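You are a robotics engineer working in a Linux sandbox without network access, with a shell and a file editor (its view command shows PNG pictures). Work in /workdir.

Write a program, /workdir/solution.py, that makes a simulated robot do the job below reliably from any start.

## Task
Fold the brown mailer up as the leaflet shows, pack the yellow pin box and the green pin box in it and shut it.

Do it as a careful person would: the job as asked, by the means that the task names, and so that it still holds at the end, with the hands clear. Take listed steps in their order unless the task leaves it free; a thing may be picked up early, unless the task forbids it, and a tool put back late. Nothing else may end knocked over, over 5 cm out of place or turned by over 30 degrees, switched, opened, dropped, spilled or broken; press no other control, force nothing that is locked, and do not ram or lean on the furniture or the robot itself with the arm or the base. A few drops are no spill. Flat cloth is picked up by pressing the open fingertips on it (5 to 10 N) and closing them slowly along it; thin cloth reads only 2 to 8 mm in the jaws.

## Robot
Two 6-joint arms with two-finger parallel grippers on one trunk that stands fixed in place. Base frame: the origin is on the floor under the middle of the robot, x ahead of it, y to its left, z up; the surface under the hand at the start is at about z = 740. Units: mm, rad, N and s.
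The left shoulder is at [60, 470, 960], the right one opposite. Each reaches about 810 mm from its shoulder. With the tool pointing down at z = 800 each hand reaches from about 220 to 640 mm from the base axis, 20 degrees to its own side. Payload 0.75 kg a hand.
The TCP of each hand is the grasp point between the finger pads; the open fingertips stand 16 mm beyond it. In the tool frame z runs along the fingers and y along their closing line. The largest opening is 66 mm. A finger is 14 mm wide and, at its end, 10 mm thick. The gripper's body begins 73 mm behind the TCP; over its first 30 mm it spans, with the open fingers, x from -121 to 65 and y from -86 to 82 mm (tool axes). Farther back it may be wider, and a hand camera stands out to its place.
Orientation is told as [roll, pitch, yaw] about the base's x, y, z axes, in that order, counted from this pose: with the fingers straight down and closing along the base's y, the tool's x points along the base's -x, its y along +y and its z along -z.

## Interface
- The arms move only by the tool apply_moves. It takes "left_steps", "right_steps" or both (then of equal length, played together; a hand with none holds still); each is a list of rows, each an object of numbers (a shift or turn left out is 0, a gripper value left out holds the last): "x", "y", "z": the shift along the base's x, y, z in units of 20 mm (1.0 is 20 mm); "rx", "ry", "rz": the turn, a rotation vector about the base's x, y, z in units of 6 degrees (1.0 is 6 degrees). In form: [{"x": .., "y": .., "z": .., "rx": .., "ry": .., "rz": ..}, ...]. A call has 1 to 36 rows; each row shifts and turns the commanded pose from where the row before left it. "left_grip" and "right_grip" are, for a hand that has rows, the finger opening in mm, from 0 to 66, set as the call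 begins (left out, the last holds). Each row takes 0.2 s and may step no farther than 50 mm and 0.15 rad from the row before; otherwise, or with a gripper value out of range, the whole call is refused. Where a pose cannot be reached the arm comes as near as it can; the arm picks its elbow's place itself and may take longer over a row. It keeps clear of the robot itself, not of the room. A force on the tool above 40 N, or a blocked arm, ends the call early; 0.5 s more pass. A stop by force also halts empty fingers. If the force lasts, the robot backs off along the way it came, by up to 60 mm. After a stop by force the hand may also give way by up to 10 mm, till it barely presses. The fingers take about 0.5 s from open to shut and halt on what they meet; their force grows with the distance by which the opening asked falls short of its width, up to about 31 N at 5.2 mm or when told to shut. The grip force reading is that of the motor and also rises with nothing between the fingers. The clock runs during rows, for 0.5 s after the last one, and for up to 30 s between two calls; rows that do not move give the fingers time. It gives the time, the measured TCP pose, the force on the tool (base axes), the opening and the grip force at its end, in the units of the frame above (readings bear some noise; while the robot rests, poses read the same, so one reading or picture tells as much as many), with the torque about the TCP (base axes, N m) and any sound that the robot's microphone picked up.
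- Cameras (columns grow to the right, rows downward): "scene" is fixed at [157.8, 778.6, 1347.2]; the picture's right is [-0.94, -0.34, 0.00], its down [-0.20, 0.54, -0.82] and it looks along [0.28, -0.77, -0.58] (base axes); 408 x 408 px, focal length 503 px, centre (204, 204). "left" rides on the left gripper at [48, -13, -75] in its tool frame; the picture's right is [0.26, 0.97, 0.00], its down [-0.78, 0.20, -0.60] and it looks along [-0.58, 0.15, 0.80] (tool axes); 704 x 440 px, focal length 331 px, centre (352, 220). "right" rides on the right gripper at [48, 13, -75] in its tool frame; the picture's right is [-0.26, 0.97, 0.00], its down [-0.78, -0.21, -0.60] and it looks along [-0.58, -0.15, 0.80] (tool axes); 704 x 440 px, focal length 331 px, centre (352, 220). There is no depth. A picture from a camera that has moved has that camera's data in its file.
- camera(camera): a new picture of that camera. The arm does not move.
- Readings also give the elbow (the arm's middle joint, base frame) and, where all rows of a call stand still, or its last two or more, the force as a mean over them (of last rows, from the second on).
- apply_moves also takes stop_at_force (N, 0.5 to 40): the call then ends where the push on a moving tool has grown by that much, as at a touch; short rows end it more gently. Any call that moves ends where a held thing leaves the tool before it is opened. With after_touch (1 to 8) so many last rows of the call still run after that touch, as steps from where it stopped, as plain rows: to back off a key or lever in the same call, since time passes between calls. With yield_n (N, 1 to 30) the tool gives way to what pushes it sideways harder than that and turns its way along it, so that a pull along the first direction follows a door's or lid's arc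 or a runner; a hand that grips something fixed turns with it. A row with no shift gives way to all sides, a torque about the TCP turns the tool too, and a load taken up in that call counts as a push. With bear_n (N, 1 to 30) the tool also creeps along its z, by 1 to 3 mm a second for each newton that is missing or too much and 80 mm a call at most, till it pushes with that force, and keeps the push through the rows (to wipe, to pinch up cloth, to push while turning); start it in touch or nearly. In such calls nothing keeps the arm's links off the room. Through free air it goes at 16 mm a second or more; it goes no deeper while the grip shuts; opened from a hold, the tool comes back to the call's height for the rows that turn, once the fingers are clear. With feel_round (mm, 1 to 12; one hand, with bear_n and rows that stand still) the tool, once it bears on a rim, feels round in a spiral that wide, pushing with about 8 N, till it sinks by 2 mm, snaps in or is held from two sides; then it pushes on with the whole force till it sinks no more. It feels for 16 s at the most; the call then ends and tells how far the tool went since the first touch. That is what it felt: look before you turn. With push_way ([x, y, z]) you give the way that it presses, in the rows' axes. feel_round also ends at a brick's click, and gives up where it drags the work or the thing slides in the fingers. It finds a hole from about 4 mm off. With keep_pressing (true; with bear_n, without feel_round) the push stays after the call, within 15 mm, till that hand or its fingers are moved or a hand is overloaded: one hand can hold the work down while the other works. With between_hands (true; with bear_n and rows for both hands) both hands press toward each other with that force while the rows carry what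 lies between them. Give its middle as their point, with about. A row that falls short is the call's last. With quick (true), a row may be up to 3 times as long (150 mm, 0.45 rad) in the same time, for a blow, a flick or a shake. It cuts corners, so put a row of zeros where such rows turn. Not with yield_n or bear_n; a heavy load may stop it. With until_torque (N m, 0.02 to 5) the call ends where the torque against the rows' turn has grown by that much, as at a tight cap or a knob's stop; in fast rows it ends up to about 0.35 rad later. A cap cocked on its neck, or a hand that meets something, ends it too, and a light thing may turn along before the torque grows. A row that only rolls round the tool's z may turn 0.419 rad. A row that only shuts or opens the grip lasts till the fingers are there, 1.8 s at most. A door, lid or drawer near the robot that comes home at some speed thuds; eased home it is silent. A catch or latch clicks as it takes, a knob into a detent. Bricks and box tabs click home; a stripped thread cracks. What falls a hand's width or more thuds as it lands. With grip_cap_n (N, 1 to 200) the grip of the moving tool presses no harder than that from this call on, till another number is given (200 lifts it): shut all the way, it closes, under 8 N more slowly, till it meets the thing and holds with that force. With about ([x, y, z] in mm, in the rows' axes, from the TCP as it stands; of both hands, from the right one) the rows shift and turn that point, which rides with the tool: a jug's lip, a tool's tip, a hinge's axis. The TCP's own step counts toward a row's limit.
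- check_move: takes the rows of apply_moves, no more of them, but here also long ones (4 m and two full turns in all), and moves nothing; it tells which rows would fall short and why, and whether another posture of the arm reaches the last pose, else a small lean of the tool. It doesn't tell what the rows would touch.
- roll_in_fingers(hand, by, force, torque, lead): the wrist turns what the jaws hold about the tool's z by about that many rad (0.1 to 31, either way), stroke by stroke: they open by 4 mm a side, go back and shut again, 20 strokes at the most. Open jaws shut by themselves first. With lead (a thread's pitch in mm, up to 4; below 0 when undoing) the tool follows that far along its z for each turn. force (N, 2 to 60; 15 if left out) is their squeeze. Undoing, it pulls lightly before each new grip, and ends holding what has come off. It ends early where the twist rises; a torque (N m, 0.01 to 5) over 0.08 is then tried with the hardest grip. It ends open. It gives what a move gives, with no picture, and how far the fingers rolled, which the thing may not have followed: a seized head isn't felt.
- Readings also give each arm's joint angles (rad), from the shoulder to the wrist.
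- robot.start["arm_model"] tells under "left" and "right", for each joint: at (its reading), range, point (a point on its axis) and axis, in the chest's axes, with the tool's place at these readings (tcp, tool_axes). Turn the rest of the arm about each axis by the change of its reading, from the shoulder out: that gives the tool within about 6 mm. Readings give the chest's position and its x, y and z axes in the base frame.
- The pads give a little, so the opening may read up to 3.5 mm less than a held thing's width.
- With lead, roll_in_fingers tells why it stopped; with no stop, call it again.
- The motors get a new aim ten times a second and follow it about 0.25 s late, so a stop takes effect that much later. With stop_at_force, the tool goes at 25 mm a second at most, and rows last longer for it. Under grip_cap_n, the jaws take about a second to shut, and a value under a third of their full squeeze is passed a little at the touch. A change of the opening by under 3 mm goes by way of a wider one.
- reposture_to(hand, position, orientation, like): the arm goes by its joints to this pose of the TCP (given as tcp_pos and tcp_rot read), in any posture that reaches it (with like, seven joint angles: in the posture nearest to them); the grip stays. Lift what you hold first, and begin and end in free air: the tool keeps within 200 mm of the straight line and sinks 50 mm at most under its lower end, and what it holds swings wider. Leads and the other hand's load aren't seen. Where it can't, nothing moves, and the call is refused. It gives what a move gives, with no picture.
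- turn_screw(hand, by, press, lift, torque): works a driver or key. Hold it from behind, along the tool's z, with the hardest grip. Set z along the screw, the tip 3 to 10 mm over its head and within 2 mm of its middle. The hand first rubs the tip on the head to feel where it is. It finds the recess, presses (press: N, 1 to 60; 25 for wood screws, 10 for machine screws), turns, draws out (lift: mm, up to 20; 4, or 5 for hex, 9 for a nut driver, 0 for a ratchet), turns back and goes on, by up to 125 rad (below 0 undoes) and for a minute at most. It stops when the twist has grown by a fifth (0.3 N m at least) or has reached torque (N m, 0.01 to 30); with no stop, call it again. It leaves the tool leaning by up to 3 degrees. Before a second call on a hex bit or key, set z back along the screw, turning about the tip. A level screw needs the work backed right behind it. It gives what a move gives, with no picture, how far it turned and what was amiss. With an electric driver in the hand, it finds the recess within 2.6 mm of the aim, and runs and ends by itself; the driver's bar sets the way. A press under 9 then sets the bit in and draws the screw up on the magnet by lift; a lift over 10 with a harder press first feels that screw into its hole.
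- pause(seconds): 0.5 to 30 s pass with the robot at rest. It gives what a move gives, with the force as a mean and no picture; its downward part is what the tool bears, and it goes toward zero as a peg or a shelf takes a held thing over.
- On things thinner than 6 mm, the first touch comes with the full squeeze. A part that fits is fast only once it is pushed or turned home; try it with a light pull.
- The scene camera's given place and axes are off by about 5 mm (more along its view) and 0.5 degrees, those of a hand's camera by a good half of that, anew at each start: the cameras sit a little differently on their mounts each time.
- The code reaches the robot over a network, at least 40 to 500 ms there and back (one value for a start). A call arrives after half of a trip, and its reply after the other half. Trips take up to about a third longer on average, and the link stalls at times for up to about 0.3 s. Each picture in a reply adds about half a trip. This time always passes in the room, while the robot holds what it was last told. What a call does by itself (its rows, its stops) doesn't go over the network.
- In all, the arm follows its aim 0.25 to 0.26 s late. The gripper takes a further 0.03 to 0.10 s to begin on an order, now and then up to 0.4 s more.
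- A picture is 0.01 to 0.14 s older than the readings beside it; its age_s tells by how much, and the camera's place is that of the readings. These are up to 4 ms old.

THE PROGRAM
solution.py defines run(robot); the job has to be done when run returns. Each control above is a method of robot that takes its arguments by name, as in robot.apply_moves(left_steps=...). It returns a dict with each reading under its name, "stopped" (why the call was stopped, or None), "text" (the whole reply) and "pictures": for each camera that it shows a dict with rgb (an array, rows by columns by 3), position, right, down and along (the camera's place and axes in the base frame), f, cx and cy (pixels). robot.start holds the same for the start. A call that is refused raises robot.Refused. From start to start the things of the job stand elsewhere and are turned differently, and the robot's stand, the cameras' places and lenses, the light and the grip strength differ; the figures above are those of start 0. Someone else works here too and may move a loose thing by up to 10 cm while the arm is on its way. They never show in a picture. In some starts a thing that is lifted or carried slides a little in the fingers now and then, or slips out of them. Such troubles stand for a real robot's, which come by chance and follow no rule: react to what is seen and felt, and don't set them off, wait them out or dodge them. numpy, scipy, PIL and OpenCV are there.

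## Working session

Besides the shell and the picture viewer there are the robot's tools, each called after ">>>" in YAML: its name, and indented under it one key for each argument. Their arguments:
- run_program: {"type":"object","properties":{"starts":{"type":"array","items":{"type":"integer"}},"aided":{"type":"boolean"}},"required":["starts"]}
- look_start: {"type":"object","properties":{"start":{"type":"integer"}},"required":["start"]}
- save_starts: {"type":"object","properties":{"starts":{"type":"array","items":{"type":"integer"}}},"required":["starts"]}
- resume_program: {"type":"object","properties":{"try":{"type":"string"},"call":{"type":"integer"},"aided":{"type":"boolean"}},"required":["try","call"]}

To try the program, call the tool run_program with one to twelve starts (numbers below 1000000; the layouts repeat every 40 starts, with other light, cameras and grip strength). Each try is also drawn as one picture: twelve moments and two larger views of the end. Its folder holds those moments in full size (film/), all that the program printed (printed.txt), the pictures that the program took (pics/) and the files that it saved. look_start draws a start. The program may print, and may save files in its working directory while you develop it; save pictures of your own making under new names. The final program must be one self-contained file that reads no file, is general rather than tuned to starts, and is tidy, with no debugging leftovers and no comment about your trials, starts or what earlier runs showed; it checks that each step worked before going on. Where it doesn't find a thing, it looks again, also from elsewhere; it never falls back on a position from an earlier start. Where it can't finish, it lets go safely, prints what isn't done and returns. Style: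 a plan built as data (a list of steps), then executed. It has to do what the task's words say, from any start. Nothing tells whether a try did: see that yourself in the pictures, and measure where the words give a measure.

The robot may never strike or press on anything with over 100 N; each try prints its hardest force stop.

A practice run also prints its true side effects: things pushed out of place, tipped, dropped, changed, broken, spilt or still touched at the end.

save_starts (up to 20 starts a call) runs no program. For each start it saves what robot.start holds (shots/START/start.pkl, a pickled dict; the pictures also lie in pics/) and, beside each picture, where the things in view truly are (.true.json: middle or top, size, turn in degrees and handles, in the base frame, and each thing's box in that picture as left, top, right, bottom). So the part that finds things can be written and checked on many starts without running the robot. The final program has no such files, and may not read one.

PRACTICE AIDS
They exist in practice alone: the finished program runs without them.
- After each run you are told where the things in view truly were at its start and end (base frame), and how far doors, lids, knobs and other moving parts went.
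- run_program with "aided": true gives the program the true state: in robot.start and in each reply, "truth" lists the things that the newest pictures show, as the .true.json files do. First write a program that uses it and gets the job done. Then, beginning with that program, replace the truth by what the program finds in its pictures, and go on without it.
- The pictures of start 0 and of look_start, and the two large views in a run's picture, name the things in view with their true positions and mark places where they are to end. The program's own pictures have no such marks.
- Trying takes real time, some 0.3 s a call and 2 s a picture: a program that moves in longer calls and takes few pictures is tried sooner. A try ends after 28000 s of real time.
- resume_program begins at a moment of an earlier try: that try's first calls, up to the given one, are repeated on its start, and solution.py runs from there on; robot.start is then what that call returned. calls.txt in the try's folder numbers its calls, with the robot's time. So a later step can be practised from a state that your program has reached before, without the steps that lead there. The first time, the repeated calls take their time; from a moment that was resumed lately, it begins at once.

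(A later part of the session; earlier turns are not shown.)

View /workdir/dev/s.png

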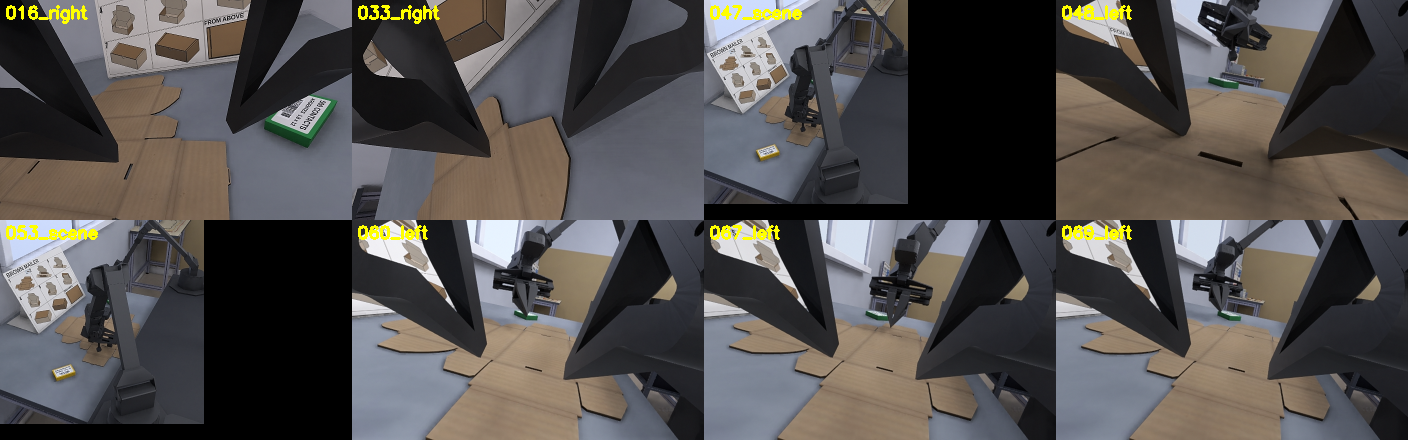

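```bash
cd /workdir && ls && ls src exp dev runs && cat src/a_kin.py src/b_hands.py
```

```text
dev
exp
pics
runs
shots
solution.py
src
start0
dev:
V.pkl
base.py
build.py
cal1.pkl
cal1.py
cal2.py
cal3.py
cal4.py
dry.py
fing.py
fing2.py
fing3.py
fr.py
geo.py
grip_view.py
harness.py
kin.py
last.sh
layout.py
m.png
m0.png
m12.png
m24.png
m36.png
mont.py
mont2.py
ortho.png
plot.py
pre.py
reach.py
rect.py
s.png
s2.png
shape.py
sheet.py
shelf.py
stiff.py
t_cal.py
vis0.py

exp:
common.py
e1.py
e2.py
e3.py
e4.py

runs:
002_start1
004_start0
005_start0
006_start11
006_start38
007_start38
008_start11
008_start38
009_start38
010_start38
011_start38
012_start38
013_start38
014_start38
015_start38
016_start38
017_start38
018_start38
019_start38
020_start38
021_start38
022_start38
023_start38

src:
a_kin.py
b_hands.py
c_vision.py
d_mailer.py
import cv2
import numpy as np
from scipy import ndimage
from scipy.spatial.transform import Rotation

HANDS = ("left", "right")
SIDE = {"left": 1, "right": -1}
OTHER = {"left": "right", "right": "left"}
DOWN = np.diag([-1.0, 1.0, -1.0])   # tool axes with the fingers straight down
TIP = np.array([0.0, 0.0, 15.0])    # middle between the fingertips' ends, in the tool frame
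JOINTS = [0, 1, 3, 4, 5, 6]         # the readings list a seventh joint that never moves
UP = np.array([0.0, 0.0, 1.0])


class Trouble(Exception):
    """A step cannot be carried out, or did not work."""


# ------------------------------------------------------------------ geometry

def vec(*values):
    return np.array(values, float)


def unit(v):
    return np.asarray(v, float) / np.linalg.norm(v)


def skew(a):
    return np.array([[0, -a[2], a[1]], [a[2], 0, -a[0]], [-a[1], a[0], 0]], float)


def turn(rotvec):
    return cv2.Rodrigues(np.asarray(rotvec, float))[0]


def rotvec(rot):
    return Rotation.from_matrix(rot).as_rotvec()


def rot_x(deg):
    return turn([np.radians(deg), 0, 0])


def rot_y(deg):
    return turn([0, np.radians(deg), 0])


def rot_z(deg):
    return turn([0, 0, np.radians(deg)])


def orthonormal(m):
    u, _, v = np.linalg.svd(m)
    return u @ v


def frame(rot=None, pos=(0, 0, 0)):
    """A 4 x 4 pose."""
    t = np.eye(4)
    if rot is not None:
        t[:3, :3] = rot
    t[:3, 3] = pos
    return t


def inverse(t):
    return frame(t[:3, :3].T, -t[:3, :3].T @ t[:3, 3])


def apply(t, points):
    return np.asarray(points, float) @ t[:3, :3].T + t[:3, 3]


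def gap(a, b):
    """The shift and the rotation vector that lead from pose a to pose b."""
    return np.r_[b[:3, 3] - a[:3, 3], rotvec(b[:3, :3] @ a[:3, :3].T)]


def moved(t, step):
    return frame(turn(step[3:]) @ t[:3, :3], t[:3, 3] + step[:3])


def heading(t):
    return np.degrees(np.arctan2(t[1, 0], t[0, 0]))


def cosd(deg):
    return np.cos(np.radians(deg))


def sind(deg):
    return np.sin(np.radians(deg))


# ------------------------------------------------------------------ one arm

class Arm:
    """Kinematics of one arm, its reading errors, and the commands that cancel its friction and sag.

    All poses are those of the point between the fingertips' ends, with the tool's axes.
    """

    MASSES = ((1, 0.79, 1, 2, 0.7), (2, 0.32, 2, 4, 0.35), (3, 0.41, 2, 4, 0.85), (4, 0.72, 4, 5, 0.9))
    STIFFNESS = np.array([500, 280, 700, 120, 450, 40]) * 1000.0    # N mm per rad
    LOWER = np.array([-3.0, -1.75, 0.2, -3.0, -1.78, -2.95])
    UPPER = np.array([3.0, 1.18, 3.05, 3.0, 2.15, 2.95])

    def __init__(self, start, hand):
        model = start["arm_model"][hand]
        chest = frame(np.array(start["chest axes"]).T, start["chest position"])
        self.hand = hand
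        self.home = np.array(model["at"])[JOINTS]
        self.points = apply(chest, np.array(model["point"])[JOINTS])
        self.axes = np.array([unit(chest[:3, :3] @ model["axis"][j]) for j in JOINTS])
        self.tool = chest @ frame(orthonormal(np.array(model["tool_axes"]).T), model["tcp"]) @ frame(pos=TIP)
        self.offset = np.zeros(6)       # true minus read joint angles
        self.mount = np.eye(4)          # correction of the hand camera's pose in the tool frame
        self.read(start)
        self.goal = self.q.copy()       # where the joints were last meant to be
        self.aim = self.forward(self.q)[0]      # the sum of all rows sent so far
        self.slip = np.zeros(6)         # which way each joint's friction is loaded, -1 to 1
        self.push = np.zeros(3)         # the force that the fingertips are to put on what they touch
        # Servo model, learnt on the way: offset of the aim (6), friction band (6), sag per N m (6).
        self.servo = np.r_[0, 0, 9, np.radians([-0.85 * SIDE[hand], -0.7, 0]),
                           np.radians([0.1, 1.0, 0.4, 0.22, 0.25, 0.15]), np.radians([0, 0.2, 0.07, 0.3, 0.6, 0])]
        self.aim_doubt = np.r_[3, 3, 5, np.radians([0.5, 0.5, 0.3])] ** 2
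        self.servo_cov = np.diag(np.r_[self.aim_doubt, np.radians([0.04, 0.2, 0.15, 0.06, 0.06, 0.06]) ** 2,
                                       np.radians([0, 0.05, 0.05, 0.3, 0.3, 0]) ** 2])

    def forward(self, q):
        """Pose, Jacobian and the joints' places for joint angles q."""
        rot, pos = np.eye(3), np.zeros(3)
        points, axes = np.empty((6, 3)), np.empty((6, 3))
        for j in range(6):
            points[j], axes[j] = rot @ self.points[j] + pos, rot @ self.axes[j]
            rot = rot @ turn(self.axes[j] * (q[j] - self.home[j]))
            pos = points[j] - rot @ self.points[j]
        pose = frame(rot, pos) @ self.tool
        return pose, np.vstack([np.cross(axes, pose[:3, 3] - points).T, axes.T]), points

    def solve(self, pose, seed):
        """Joint angles near the seed that give the pose, or None."""
        q = np.array(seed, float)
        for _ in range(40):
            now, jac, _ = self.forward(q)
            error = gap(now, pose)
            if abs(error[:3]).max() < 0.05 and abs(error[3:]).max() < 3e-4:
                return q
            step = np.linalg.lstsq(jac, error, rcond=None)[0]
            q += step * min(1.0, 0.35 / abs(step).max())
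        return None

    def joints_for(self, pose, seed):
        """The readings at which the hand truly has this pose, or None if it is out of reach."""
        q = self.solve(pose, seed + self.offset)
        if q is None or (q - self.offset < self.LOWER).any() or (q - self.offset > self.UPPER).any():
            return None
        return q - self.offset

    def read(self, reply):
        rot = Rotation.from_euler("xyz", reply[self.hand + "_tcp_rot"]).as_matrix() @ DOWN
        self.read_pose = frame(rot, reply[self.hand + "_tcp_pos"]) @ frame(pos=TIP)
        coarse = np.array(reply[self.hand + "_joint angles"])[JOINTS]
        fine = self.solve(self.read_pose, coarse)
        self.q = coarse if fine is None else fine
        self.opening = reply[self.hand + "_grip_width"]

    @property
    def pose(self):
        """Where the hand truly is."""
        return self.forward(self.q + self.offset)[0]

    @property
    def goal_pose(self):
        return self.forward(self.goal + self.offset)[0]

    def _lead_terms(self, q):
        """How far the aim must lead the joints at q, as a linear map of the servo model."""
        pose, jac, points = self.forward(q)
        load = np.zeros(6)
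        for link, mass, a, b, share in self.MASSES:
            arms = points[a] + share * (points[b] - points[a]) - points[:link + 1]
            load[:link + 1] += (np.cross(arms, [0, 0, -0.00981 * mass]) * jac[3:, :link + 1].T).sum(1)
        carried = np.eye(6)
        carried[3:, 3:] = pose[:3, :3] @ self.tool[:3, :3].T
        return pose, np.c_[-carried, jac * self.slip, -jac * load], jac

    def rows_for(self, path):
        """Rows that take the joints along the path."""
        rows = []
        tcp = frame(pos=-TIP)
        for q in path:
            self.slip = np.clip(self.slip + (q - self.goal) / 0.0006, -1, 1)
            self.goal = q
            pose, terms, jac = self._lead_terms(q)
            aim = moved(pose, terms @ self.servo + jac @ (self.push @ jac[:3] / self.STIFFNESS))
            step = gap(self.aim @ tcp, aim @ tcp)
            step *= min(1.0, 49 / max(np.linalg.norm(step[:3]), 1e-9), 0.148 / max(np.linalg.norm(step[3:]), 1e-9))
            self.aim = moved(self.aim @ tcp, step) @ frame(pos=TIP)
            rows.append(dict(zip(("x", "y", "z", "rx", "ry", "rz"),
                                 map(float, np.r_[step[:3] / 20, np.degrees(step[3:]) / 6]))))
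        return rows

    def learn(self, before):
        """Update the servo model after a move through free air."""
        pose, terms, jac = self._lead_terms(self.q)
        sliding = (self.q - before) * self.slip > 0.002
        self.servo_cov[:6, :6] += np.diag(self.aim_doubt) * 0.01
        noise = np.diag(np.r_[0.8, 0.8, 0.8, 0.003, 0.003, 0.003] ** 2)
        noise += (jac * np.where(sliding, 0.2, 1.2) ** 2 * self.servo[6:12] ** 2) @ jac.T
        gain = self.servo_cov @ terms.T @ np.linalg.inv(terms @ self.servo_cov @ terms.T + noise)
        self.servo += gain @ (gap(pose, self.aim) - terms @ self.servo)
        self.servo_cov -= gain @ terms @ self.servo_cov

    def lose_aim(self):
        """The controller has changed the aim by itself: take it up again where the arm stands."""
        self.goal, self.slip = self.q.copy(), np.zeros(6)
        pose, terms, _ = self._lead_terms(self.q)
        self.aim = moved(pose, terms @ self.servo)
        self.servo_cov[:6, :6] += np.diag(self.aim_doubt) * 4


# ------------------------------------------------------------------ both hands

class Hands:
    """Moves the two hands along paths of true poses and takes pictures."""

    def __init__(self, robot):
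        self.robot = robot
        self.arms = {hand: Arm(robot.start, hand) for hand in HANDS}
        self.reply = robot.start

    def _send(self, paths, free, **options):
        before = {hand: self.arms[hand].q for hand in paths}
        rows = {hand + "_steps": self.arms[hand].rows_for(path) for hand, path in paths.items()}
        self.reply = self.robot.apply_moves(**rows, **options)
        for arm in self.arms.values():
            arm.read(self.reply)
        short = [key for key in self.reply if "out of reach" in key]
        for hand in paths:
            if self.reply["stopped"] or any(key.startswith(hand) for key in short):
                self.arms[hand].lose_aim()
            elif hand in free:
                self.arms[hand].learn(before[hand])
        if self.reply["stopped"]:
            raise Trouble("a move was stopped: " + self.reply["stopped"])
        if short:
            raise Trouble(short[0] + ": " + self.reply[short[0]])

    def trace(self, ways, step, seeds=None):
        """Joint paths, of equal length, along straight pieces through each hand's poses."""
        paths = {hand: [] for hand in ways}
        seeds = dict(seeds or {hand: self.arms[hand].goal for hand in ways})
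        last = {hand: self.arms[hand].forward(seeds[hand] + self.arms[hand].offset)[0] for hand in ways}
        for k in range(max(map(len, ways.values()))):
            gaps = {hand: gap(last[hand], way[min(k, len(way) - 1)]) for hand, way in ways.items()}
            count = max(max(np.linalg.norm(g[:3]) / step, np.linalg.norm(g[3:]) / min(0.11, 0.015 * step))
                        for g in gaps.values())
            count = max(1, int(np.ceil(count - 0.05)))
            for hand, g in gaps.items():
                for share in np.arange(1, count + 1) / count:
                    q = self.arms[hand].joints_for(moved(last[hand], g * share), seeds[hand])
                    if q is None or abs(q - seeds[hand]).max() > 0.7:
                        raise Trouble("the %s hand cannot reach a place that it needs" % hand)
                    paths[hand].append(q)
                    seeds[hand] = q
                last[hand] = moved(last[hand], g)
        return paths

    def play(self, paths, free=(), grips=None, **options):
        options.update({hand + "_grip": float(width) for hand, width in (grips or {}).items()})
        length = len(next(iter(paths.values())))
        calls = -(-length // 36)
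        for k in range(calls):
            part = slice(k * length // calls, (k + 1) * length // calls)
            self._send({hand: path[part] for hand, path in paths.items()}, free, **options)

    def move(self, ways, step=25, touching=(), push=None, grips=None, settle=None, **options):
        """Move each hand through its poses, step mm a row. Hands that are touching something keep their push."""
        ways = {hand: way if isinstance(way, list) else [way] for hand, way in ways.items()}
        push = push or {}
        free = [hand for hand in ways if hand not in touching and hand not in push]
        for hand in ways:
            self.arms[hand].push = np.array(push.get(hand, (0, 0, 0)), float)
        for hand in free:
            self.arms[hand].goal = self.arms[hand].q.copy()
        self.play(self.trace(ways, step), free, grips, **options)
        for _ in range(3 if settle else 0):
            off = [hand for hand in free if np.linalg.norm(gap(self.arms[hand].pose, ways[hand][-1])[:3]) > settle]
            if not off:
                break
            self.move({hand: ways[hand][-1] for hand in off}, step=2)

    def grip(self, grips, **options):
        """Set the openings while the hands stand still."""
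        self.play({hand: [self.arms[hand].goal] for hand in grips}, grips=grips, **options)

    def look(self, name):
        return View(self.robot.camera(camera=name)["pictures"][name], self.arms.get(name))
```

```bash
cd /workdir && cat src/c_vision.py src/d_mailer.py dev/harness.py exp/common.py exp/e4.py dev/build.py dev/last.sh
```

```text
# ------------------------------------------------------------------ pictures

class View:
    """One picture, with what is needed to project into it."""

    def __init__(self, picture, arm=None):
        self.rgb = np.asarray(picture["rgb"])
        self.focal = picture["f"]
        self.centre = vec(picture["cx"] - 0.5, picture["cy"] - 0.5)
        axes = np.stack([picture["right"], picture["down"], picture["along"]], 1)
        self.given = frame(orthonormal(axes), picture["position"])
        self.arm = arm
        if arm:
            self.q, self.opening = arm.q.copy(), arm.opening
            self.on_tool = inverse(arm.read_pose) @ self.given
        smooth = cv2.GaussianBlur(self.rgb.astype(np.float32), (0, 0), 0.7)
        self.light = smooth.mean(2)
        self.warm = smooth[..., 0] - smooth[..., 2]

    @property
    def pose(self):
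        """The camera's pose by the calibration as it stands."""
        if not self.arm:
            return self.given
        return self.arm.forward(self.q + self.arm.offset)[0] @ self.on_tool @ self.arm.mount

    def project(self, points):
        """Pixels of points given in the camera's frame."""
        return points[..., :2] / np.maximum(points[..., 2:], 1.0) * self.focal + self.centre

    def sample(self, image, pixels, outside=np.nan, order=1):
        return ndimage.map_coordinates(image, [pixels[..., 1], pixels[..., 0]], order=order, cval=outside)

    def own_fingers(self):
        """Mask of the pixels that the camera's own hand may cover."""
        mask = np.zeros(self.light.shape, np.uint8)
        to_camera = inverse(self.on_tool @ self.arm.mount)
        for side in (1, -1):
            pixels = self.project(apply(to_camera, finger_corners(side, self.opening, 58)))
            cv2.fillConvexPoly(mask, cv2.convexHull(np.clip(pixels, -5000, 5000).astype(np.int32)), 1)
        return cv2.dilate(mask, np.ones((21, 21), np.uint8)).astype(np.float32)


def finger_corners(side, opening, length):
    """Corners of a finger's last stretch, a tapering wedge, in the fingertip frame."""
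    return np.array([[x, side * (opening / 2 + y), 1 - s] for s in (0, length)
                     for x in (-2 - 0.42 * s, 8 + 0.18 * s) for y in (0.138 * s, 1.7 + 0.5 * s)])


def find_edges(view, image, points, along, outward, reach, blocked=None, least=1.5):
    """Look for a fall of the image's value across model edges, given in the camera's frame.

    Returns which samples found one, the pixels found and the edges' normals in the picture.
    """
    pixels = view.project(points)
    tangent = view.project(points + 0.1 * along) - pixels
    normal = np.c_[-tangent[:, 1], tangent[:, 0]] / (np.linalg.norm(tangent, axis=1)[:, None] + 1e-9)
    normal *= np.sign(((view.project(points + 0.1 * outward) - pixels) * normal).sum(1))[:, None]
    span = np.arange(-reach - 2, reach + 2.01, 0.5)
    line = pixels[:, None] + normal[:, None] * span[None, :, None]
    fall = -ndimage.gaussian_filter1d(view.sample(image, line), 2, axis=1, order=1, mode="nearest", truncate=2.5)
    if blocked is not None:
        fall[view.sample(blocked, line, 1, 0) > 0] = np.nan
    rows, middle = np.arange(len(points)), len(span) // 2
    best = np.nan_to_num(fall[:, 3:-3], nan=-1e9).argmax(1) + 3
    before, peak, after = fall[rows, best - 1], fall[rows, best], fall[rows, best + 1]
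    seen = np.isfinite(fall[:, middle]) & (points[:, 2] > 15)
    found = seen & (peak > least) & (peak >= before) & (peak >= after)
    shift = span[best] + np.nan_to_num(0.25 * (before - after) / np.minimum(before - 2 * peak + after, -1e-6))
    return seen, found, pixels + normal * shift[:, None], normal


def edge_terms(view, points, targets, normal):
    """Pixel errors of edge points, and how they change with a small move of the camera in its own frame."""
    error = ((targets - view.project(points)) * normal).sum(1)
    depth = np.maximum(points[:, 2:], 1.0)
    pull = view.focal / depth * np.c_[normal, -(normal * points[:, :2]).sum(1, keepdims=True) / depth]
    return error, np.c_[-pull, np.cross(pull, points)]


def nudged(pose, step):
    return pose @ frame(turn(step[3:]), step[:3])


# ------------------------------------------------------------------ the flat blank

CARD = 3.0
# Left half of the blank's outline. The mailer's frame lies on the table under the middle of the base,
# with x toward the lid and y to the left.
HALF_OUTLINE = np.array([
    (-106.3, 10), (-106.3, 89.8), (-104.3, 89.8), (-103, 112), (-88.3, 137.2), (-56, 137.2), (-53, 134), (-53, 93),
    (-51.5, 93), (-51.5, 148.2), (-48.9, 148.2), (-45.8, 208.1), (-8, 208.1), (-8, 210.5), (8, 210.5), (8, 208.1),
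    (45.8, 208.1), (48.9, 148.2), (51.5, 148.2), (51.5, 93), (53, 93), (53, 134), (56, 137.2), (88.3, 137.2),
    (103, 112), (104.3, 89.8), (106.6, 89.8), (106.6, 82.7), (110, 82.7), (111.5, 89), (116.8, 100.7), (129, 112.9),
    (141.5, 122.1), (151.7, 128.1), (184.2, 128.1), (200.1, 82.8), (206, 82.8), (206, 77.5), (236, 77.6),
    (244.8, 75), (251.6, 69), (255.8, 60.4), (255.8, 0)])
OUTLINE = np.vstack([HALF_OUTLINE, (HALF_OUTLINE * [1, -1])[-2::-1]])


def outline_samples():
    """Points on the blank's free edges, with their outward normals."""
    points, normals = [], []
    for a, b in zip(OUTLINE, OUTLINE[1:]):
        length = np.linalg.norm(b - a)
        slit = 50 < abs(a[0]) < 54 and a[0] == b[0]
        if length > 6 and not slit:
            for s in np.arange(2, length - 1.9, 3):
                points.append(a + (b - a) * s / length)
                normals.append([(a[1] - b[1]) / length, (b[0] - a[0]) / length])
    return np.array(points), np.array(normals)


def fit_blank(view, camera, reaches):
    """Refine the camera's pose in the mailer's frame on the flat blank's outline.

    Returns the pose, its information matrix, and how many of the edge samples in view agree with it.
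    """
    flat, normals = outline_samples()
    zero = np.zeros(len(flat))
    blocked = view.own_fingers()
    for reach in reaches:
        facing = ((camera[:2, 3] - flat) * normals).sum(1) > 0
        model = np.c_[flat, np.where(facing, 0, CARD)]
        rot = camera[:3, :3]
        seen, found, targets, normal = find_edges(
            view, view.warm, apply(inverse(camera), model), np.c_[normals[:, 1], -normals[:, 0], zero] @ rot,
            np.c_[normals, zero] @ rot, reach, blocked)
        if found.sum() < 30:
            return camera, np.zeros((6, 6)), 0, seen.sum()
        scale = max(reach / 6, 0.5)
        damping = np.diag([1e-2] * 3 + [1e3] * 3) * (4 * scale ** 2 if reach > 8 else 0.01)
        for _ in range(4):
            error, jac = edge_terms(view, apply(inverse(camera), model[found]), targets[found], normal[found])
            weight = 1 / (1 + (error / scale) ** 2)
            info = jac.T @ (jac * weight[:, None])
            camera = nudged(camera, np.linalg.solve(info + damping, jac.T @ (weight * error)))
    return camera, info / 9, int((abs(error) < 1.2).sum()), seen.sum()


def fit_fingers(views):
    """Where the hand camera is in the fingertip frame, from the fingers' outline: pose and information matrix."""
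    view = views[0]
    light = np.minimum(np.max([v.light for v in views], 0), 110)
    points, along, outward = [], [], []
    for side in (1, -1):
        y = side * view.opening / 2
        for first, way, spots, out in (
                ((-2, y, 1), (1, 0, 0), np.arange(2, 8.1, 0.5), (0, 0, 1)),
                ((-2, y, 1), (-0.42, side * 0.138, -1), np.arange(2, 15), (-1, 0, 0)),
                ((8, y + side * 1.7, 1), (0.176, side * 0.54, -1), np.arange(2, 15), (1, 0, 0))):
            points += [np.add(first, np.multiply(way, s)) for s in spots]
            along += [way] * len(spots)
            outward += [out] * len(spots)
    points, along, outward = np.array(points), np.array(along, float), np.array(outward, float)
    camera = view.on_tool
    for reach in (22, 14, 8, 4, 3):
        rot = camera[:3, :3]
        _, found, targets, normal = find_edges(view, -light, apply(inverse(camera), points), along @ rot,
                                               outward @ rot, reach)
        for _ in range(4):
            error, jac = edge_terms(view, apply(inverse(camera), points[found]), targets[found], normal[found])
            weight = 1 / (1 + (error / max(reach / 4, 0.7)) ** 2)
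            info = jac.T @ (jac * weight[:, None])
            step = np.linalg.solve(info[:3, :3] + 0.01 * np.eye(3), (jac.T @ (weight * error))[:3])
            camera = nudged(camera, np.r_[step, 0, 0, 0])
    good = (abs(error) < 1.5).sum() > 0.7 * len(points)
    return camera, info / 30 * good


def calibrate(arms, blank, sightings, fingers):
    """Solve for both arms' joint offsets and camera mounts and the blank's pose; returns that pose.

    sightings: (view, camera pose in the mailer's frame, information); fingers: per hand, fit_fingers' result.
    """
    spread = np.r_[np.tile(np.r_[0.04, 0.004, 0.004, 0.07, 0.05, 0.07, 2.5, 2.5, 2.5, 0.006, 0.006, 0.006], 2),
                   100, 100, 3, 1]
    x = np.r_[np.zeros(24), 0, 0, 0, 0]
    for k, hand in enumerate(HANDS):
        x[12 * k:12 * k + 12] = np.r_[arms[hand].offset, gap(np.eye(4), arms[hand].mount)]
    floor = np.diag([0.4] * 3 + [0.0015] * 3) ** 2
    for round_ in range(7):
        lhs, rhs = np.diag(spread ** -2), -x / spread ** 2
        place = moved(blank, np.r_[x[24:27], 0, 0, x[27]])
        for k, hand in enumerate(HANDS):
            arms[hand].offset = x[12 * k:12 * k + 6].copy()
            arms[hand].mount = nudged(np.eye(4), x[12 * k + 6:12 * k + 12])
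        for view, camera, info in sightings:
            k = 12 * HANDS.index(view.arm.hand)
            pose, (tip, arm_jac, _) = view.pose, view.arm.forward(view.q + view.arm.offset)
            to_camera = np.kron(np.eye(2), pose[:3, :3].T)
            lever = np.eye(6)
            lever[:3, 3:] = -skew(pose[:3, 3] - tip[:3, 3])
            jac = np.zeros((6, 28))
            jac[:, k:k + 6], jac[:, k + 6:k + 12] = to_camera @ lever @ arm_jac, np.eye(6)
            jac[:, 24:] = -to_camera @ np.c_[np.eye(6)[:, :3], np.r_[np.cross(UP, pose[:3, 3] - place[:3, 3]), UP]]
            error = to_camera @ gap(pose, place @ camera)
            weight = np.linalg.inv(np.linalg.inv(info) + floor)
            if round_ > 2:
                weight /= 1 + error @ weight @ error / 30
            lhs, rhs = lhs + jac.T @ weight @ jac, rhs + jac.T @ weight @ error
        for hand, (view, camera, info) in fingers.items():
            part = slice(12 * HANDS.index(hand) + 6, 12 * HANDS.index(hand) + 12)
            lhs[part, part] += info
            rhs[part] += info @ gap(np.eye(4), inverse(view.on_tool @ arms[hand].mount) @ camera)
        x += np.linalg.solve(lhs, rhs)
    return place


# ------------------------------------------------------------------ the mailer as a jointed model

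def crease_table():
    """Each panel's parent, and a point on its crease and the crease's direction in the flat blank."""
    table = {"front wall": ("base", (-51.5, 0), (0, 1)), "back wall": ("base", (51.5, 0), (0, -1)),
             "lid": ("back wall", (106.3, 0), (0, -1)), "tuck flap": ("lid", (206.1, 0), (0, -1))}
    for hand, side in SIDE.items():
        for name, parent, y in (("front ear", "front wall", 89.8), ("back ear", "back wall", 89.8),
                                ("lid wing", "lid", 82.0), ("outer wall", "base", 93.2),
                                ("wall top", hand + " outer wall", 148.2), ("inner wall", hand + " wall top", 155.2)):
            table[hand + " " + name] = (parent, (0, side * y), (side, 0))
    return table


CREASES = crease_table()


def panel_pose(name, angles):
    """Takes points of the flat blank to where this panel has them, in the mailer's frame."""
    if name == "base":
        return np.eye(4)
    parent, point, axis = CREASES[name]
    rot = turn(np.radians(angles.get(name, 0.0)) * vec(*axis, 0))
    point = vec(*point, CARD / 2)
    return panel_pose(parent, angles) @ frame(rot, point - rot @ point)


# ================================================================== development harness
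import pickle, base64, sys, time
np.set_printoptions(precision=1, suppress=True, linewidth=200)
LOG = open("log.txt", "w")
def log(*a):
    print(*a, file=LOG, flush=True)

class Spy:
    def __init__(self, robot, n=0):
        self.r, self.n, self.start, self.Refused = robot, n, robot.start, robot.Refused
        self.truth = {t["name"]: t for t in robot.start.get("truth", [])}
        self.fresh = set(self.truth)
        self.last = robot.start
    def __getattr__(self, name):
        f = getattr(self.r, name)
        def call(**kw):
            self.n += 1
            r = f(**kw)
            self.last = {**self.last, **r}
            new = {t["name"]: t for t in r.get("truth", [])}
            self.truth.update(new); self.fresh = set(new)
            return r
        return call

SHORT = {"front wall": "F", "back wall": "B", "lid": "L", "tuck flap": "T", "left front ear": "lfe", "right front ear": "rfe",
         "left back ear": "lbe", "right back ear": "rbe", "left outer wall": "lo", "left wall top": "lt", "left inner wall": "li",
         "right outer wall": "ro", "right wall top": "rt", "right inner wall": "ri", "left lid wing": "lw", "right lid wing": "rw"}
def angles(spy, every=False):
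    out = []
    for k, s in SHORT.items():
        n = "brown mailer " + k
        if n in spy.truth and (every or abs(spy.truth[n]["now"]) > 1):
            out.append("%s%s=%.0f" % ("" if n in spy.fresh else "?", s, spy.truth[n]["now"]))
    m = spy.truth.get("brown mailer")
    if m: out.append("%sM=%s/%s/%s" % ("" if "brown mailer" in spy.fresh else "?", fmt(m["centre"]), int(m["yaw"]), m["tilt"]))
    return " ".join(out)

def true_blank(truth):
    m = truth["brown mailer"]
    return frame(rot_z((m["yaw"] + 90 + 90) % 180 - 90), [m["centre"][0], m["centre"][1], 740])

def checkpoint(name, job):
    spy = job.hands.robot
    job.hands.robot = None
    reply, job.hands.reply = job.hands.reply, None
    state = dict(job.__dict__); state["hands"] = dict(job.hands.__dict__)
    state["hands"]["arms"] = {h: a.__dict__ for h, a in job.hands.arms.items()}
    state = {k: v for k, v in state.items() if k not in ("views", "sightings")}
    pickle.dump((spy.n, state, spy.truth), open("ck_%s.pkl" % name, "wb"))
    job.hands.robot, job.hands.reply = spy, reply
    log("== checkpoint", name, "call", spy.n, "time", spy.last["time"])

def restore(robot, cls):
    n, state, truth = pickle.loads(base64.b64decode(RESUME))
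    job = cls.__new__(cls); job.__dict__.update(state)
    job.hands = Hands.__new__(Hands); job.hands.__dict__.update(state["hands"])
    job.hands.arms = {}
    for h, d in state["hands"]["arms"].items():
        job.hands.arms[h] = Arm.__new__(Arm); job.hands.arms[h].push = np.zeros(3); job.hands.arms[h].__dict__.update(d)
    job.hands.robot = Spy(robot, n); job.hands.reply = robot.start
    truth.update(job.hands.robot.truth); job.hands.robot.truth = truth
    return job

def fmt(v, d=0):
    return "(" + ",".join("%.*f" % (d, x + 0.) for x in v).replace("-0,", "0,") + ")"

def show(job, tag="", hands=HANDS):
    H = job.hands; inv = inverse(job.box); s = ""
    for h, a in H.arms.items():
        if h in hands: s += " %s%s e%s F%s w%.0f" % (h[0].upper(), fmt((inv @ a.pose)[:3, 3]), fmt(inv[:3, :3] @ (a.pose[:3, 3] - a.goal_pose[:3, 3])), fmt(inv[:3, :3] @ H.robot.last[h + "_force"]), a.opening)
    log("#%d %s%s | %s" % (H.robot.n, tag, s, angles(H.robot)))

SERVO = []
_learn = Arm.learn
def learn(self, before):
    SERVO.append((self.hand, before, self.q.copy(), self.goal.copy(), self.aim.copy(), self.slip.copy(), self.servo.copy(), self.opening))
    pickle.dump(({h: a for h, a in [(self.hand, None)]}, SERVO), open("servo.pkl", "wb"))
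    _learn(self, before)
Arm.learn = learn
DRY = 'dry' in __import__('os').getcwd()
def tool(pos, lean=0, toward=0, spin=0):
    """fingers lean by `lean` degrees from straight down, pointing to heading `toward`; spin about vertical first"""
    return frame(turn(np.radians(lean) * vec(sind(toward), -cosd(toward), 0)) @ rot_z(spin) @ DOWN, pos)

class Job:
    pass

def survey(job):
    H = job.hands; B = job.box
    sightings = []; views = {h: [] for h in HANDS}
    for aim, z, yaw, pit, rol in (((60, 60), 150, 0, 10, 0), ((40, 60), 130, -60, 0, -25), ((60, 40), 140, -85, 15, -5), ((30, 60), 110, -25, -15, -10)):
        ways = {}
        for h in HANDS:
            g = SIDE[h]
            R = rot_x(rol * g) @ rot_z(yaw * g) @ rot_y(pit) @ DOWN
            d = R @ vec(-.3, 0, .95)
            p = apply(B, [aim[0], aim[1] * g, 0]) - d * z / -d[2]
            p[0] = max(p[0], 290)
            p[1] = g * max(g * p[1], g * B[1, 3] + 175)
            ways[h] = frame(R, p)
        H.move(ways, step=40)
        show(job)
        for h in HANDS:
            v = H.look(h); views[h].append(v)
            C, info, n, seen = fit_blank(v, inverse(B) @ v.pose, (40, 30, 20, 12, 8, 5, 4, 4))
            log(h, n, seen)
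            if n > 60 and n > .6 * seen: sightings.append((v, C, info))
    F = {h: (views[h][0],) + fit_fingers(views[h]) for h in HANDS}
    job.box = calibrate(H.arms, B, sightings, F)
    log("box", gap(B, job.box), [np.degrees(a.offset) for a in H.arms.values()])


def begin(robot):
    if RESUME:
        job = restore(robot, Job)
    else:
        job = Job(); job.hands = Hands(Spy(robot)); job.box = true_blank(job.hands.robot.truth)
        B = true_box(job.hands.robot); survey(job); job.shift = job.box @ inverse(B)
        checkpoint("cal", job)
    return job, job.hands

def run(robot):
    try:
        main(robot)
    except Trouble as e:
        import traceback
        log("TROUBLE", e); print("TROUBLE", e, [x.line[:80] for x in traceback.extract_tb(e.__traceback__)][1])

def true_box(spy):
    T = spy.truth; m = T["brown mailer"]
    yaws = [m["yaw"] + 90]
    for n, off in (("front wall", -90), ("back wall", 90), ("left outer wall", 0), ("right outer wall", 180)):
        if "brown mailer " + n in spy.fresh:
            a = T["brown mailer " + n]["axis"]; yaws.append(np.degrees(np.arctan2(a[1], a[0])) + off)
    return frame(rot_z(np.mean((np.array(yaws) + 90) % 180 - 90)), [m["centre"][0], m["centre"][1], 740])

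def retruth(job):
    if "brown mailer" not in job.hands.robot.fresh: job.hands.look("scene")
    if not DRY: job.box = job.shift @ true_box(job.hands.robot)

def press(job, h, x, y, w=0, lean=40, force=14):
    """h holds the base down at (x, y), leaning out to its side"""
    H = job.hands; g = SIDE[h]
    P = lambda z: job.box @ tool((x, y, 3 + 7 * sind(lean) + z), lean, -90 * g, -90 * g)
    H.move({h: [P(70), P(6)]}, grips={h: w}); H.move({h: P(0)}, step=3, push={h: (0, 0, -force)})

def pry(job, h, edge, inward, length, top=48, spin=0, half=9.5, bite=2):
    H = job.hands; inward = vec(*inward, 0); edge = vec(*edge, 0)
    toward = np.degrees(np.arctan2(-inward[1], -inward[0]))
    P = lambda d, z: job.box @ tool(edge + inward * (d - half) + UP * z, 3, toward, spin)
    where = lambda: (apply(inverse(job.box), H.arms[h].pose[:3, 3]) - edge) @ inward + half
    H.move({h: [P(-8, 40), P(-7, 4)]}, grips={h: 0})
    H.move({h: P(-6, 0)}, step=2, push={h: (0, 0, -2)})
    floor = (inverse(job.box) @ H.arms[h].pose)[2, 3]
    H.move({h: P(4.5, floor - .5)}, step=3, push={h: (0, 0, -1)})
    d = where(); show(job, "edge d%.1f floor %.1f" % (d, floor), [h])
    r = length - bite
    way = [P(d + length - r * cosd(a), floor + r * sind(a) + 2) for a in np.linspace(0, top, 7)[1:]]
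    H.move({h: way}, step=4, touching=[h]); show(job, "pry", [h])
    H.move({h: [frame(pos=(0, 0, 12)) @ way[-1], P(-15, length + 15)]}, step=10); show(job, "pried", [h])

def slide(job, target, x=0, y=115):
    H = job.hands
    both = lambda B, z: {h: B @ tool((x, SIDE[h] * y, 5 + z), 25, -90 * SIDE[h], -90 * SIDE[h]) for h in HANDS}
    P = {h: (0, 0, -6) for h in HANDS}
    H.move({h: [both(job.box, 60)[h], both(job.box, 6)[h]] for h in HANDS}, grips={h: 0 for h in HANDS})
    H.move(both(job.box, 0), step=3, push=P)
    g = gap(job.box, target); n = int(np.linalg.norm(g[3:]) / .15) + 1
    H.move({h: [both(moved(job.box, g * k / n), 0)[h] for k in range(1, n + 1)] for h in HANDS}, step=10, push=P)
    H.move(both(target, 50), step=10)
    job.box = target; retruth(job); log("slid", gap(target, job.box)[:2], heading(job.box) - heading(target))

def place(job, x, y, hd=0):
    return frame(rot_z(hd), (x, y, job.box[2, 3]))

def fold_back(job):
    H = job.hands
    press(job, "left", 0, 65, 50)
    pry(job, "right", (166, -128), (0, 1), 46)
    retruth(job)
    def wing(wall, lid, phi, r=30, up=0):
        return job.box @ panel_pose("right lid wing", {"back wall": wall, "lid": lid, "right lid wing": phi}) @ tool((168, -82 - r, 1.5 + up), 90, 90)
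    low = lambda y, z: job.box @ tool((168, y, z), 45, 90) @ frame(pos=(0, 22, 0))
    H.move({"right": [low(-150, 40), low(-140, 10)]}, grips={"right": 44}); H.look("right")
    H.move({"right": low(-113, 9)}, step=6); show(job)
    H.move({"right": wing(0, 0, 44, 28, 3)}, step=8, grips={"right": 0}, touching=HANDS); show(job)
    for wall, lid, phi in ((10, 0, 40), (25, 0, 32), (45, 0, 20), (70, 0, 0), (90, -5, -15), (112, -10, -22)):
        H.move({"right": wing(wall, lid, phi)}, step=8, touching=HANDS); show(job, "wall%d" % wall)
    H.robot.pause(seconds=5); H.look("scene"); H.look("left"); show(job)
    H.move({"right": [wing(90, -5, -15), wing(68, 0, -5)]}, step=8, touching=HANDS); show(job)
    H.grip({"right": 36})
    H.move({"right": wing(68, 0, -5, 80)}); H.look("scene"); show(job)
    retruth(job)

def fold_back2(job):
    H = job.hands
    def behind(a, off, y=-68):
        lean, toward = np.interp(a, (64, 110, 155), (55, 55, 45)), np.interp(a, (64, 110, 155), (120, 115, 90))
        return job.box @ tool(apply(panel_pose("back wall", {"back wall": a}), (51.5 + 42, y, -off)), lean, toward, toward)
    H.move({"right": [behind(64, 30, -150), behind(64, 25)]}, grips={"right": 0}); show(job)
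    for a in (70, 90, 110):
        H.move({"right": behind(a, 9)}, step=8, touching=HANDS); show(job, "a%d" % a)
    H.move({"left": [job.box @ tool((0, 75, 30), 40, -90, -90), job.box @ tool((0, 190, 60), 40, -90, -90)]}); show(job); H.look("left")
    for a in (125, 140, 156):
        H.move({"right": behind(a, 8)}, step=8, touching=HANDS); show(job, "a%d" % a, ["right"])
    H.robot.pause(seconds=7); H.look("left"); show(job, "", [])
    H.move({"right": [behind(a, 9) for a in (130, 110, 90)] + [behind(80, 25), behind(80, 30, -150)]}, step=10, touching=HANDS); H.look("left"); show(job)

def main(robot):
    job, H = begin(robot)
    if not hasattr(job, "shift"): job.shift = job.box @ inverse(true_box(H.robot))
    slide(job, place(job, 315, -20)); checkpoint("slid", job)
    fold_back(job); checkpoint("back1", job)
    fold_back2(job); checkpoint("back", job)
# build.py exp/file.py [runs/NNN/ck_x.pkl]
import sys,glob,base64,pickle
src=''.join(open(f).read() for f in sorted(glob.glob('src/*.py')))
if len(sys.argv)>1:
    src+=open('dev/harness.py').read()
    src+='\nRESUME=%r\n'%(base64.b64encode(open(sys.argv[2],'rb').read()).decode() if len(sys.argv)>2 else None)
    if len(sys.argv)>2: print('resume at call',pickle.load(open(sys.argv[2],'rb'))[0])
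    src+=open('exp/common.py').read()+open(sys.argv[1]).read()
compile(src,'solution.py','exec')
open('solution.py','w').write(src)
R=$(ls -d runs/* | tail -1); cat $R/log.txt
[ -n "$1" ] && python dev/sheet.py dev/s.png ${2:-3} $1 1 $(ls $R/pics/*.png | grep -v 000_ | tail -${3:-12})
```

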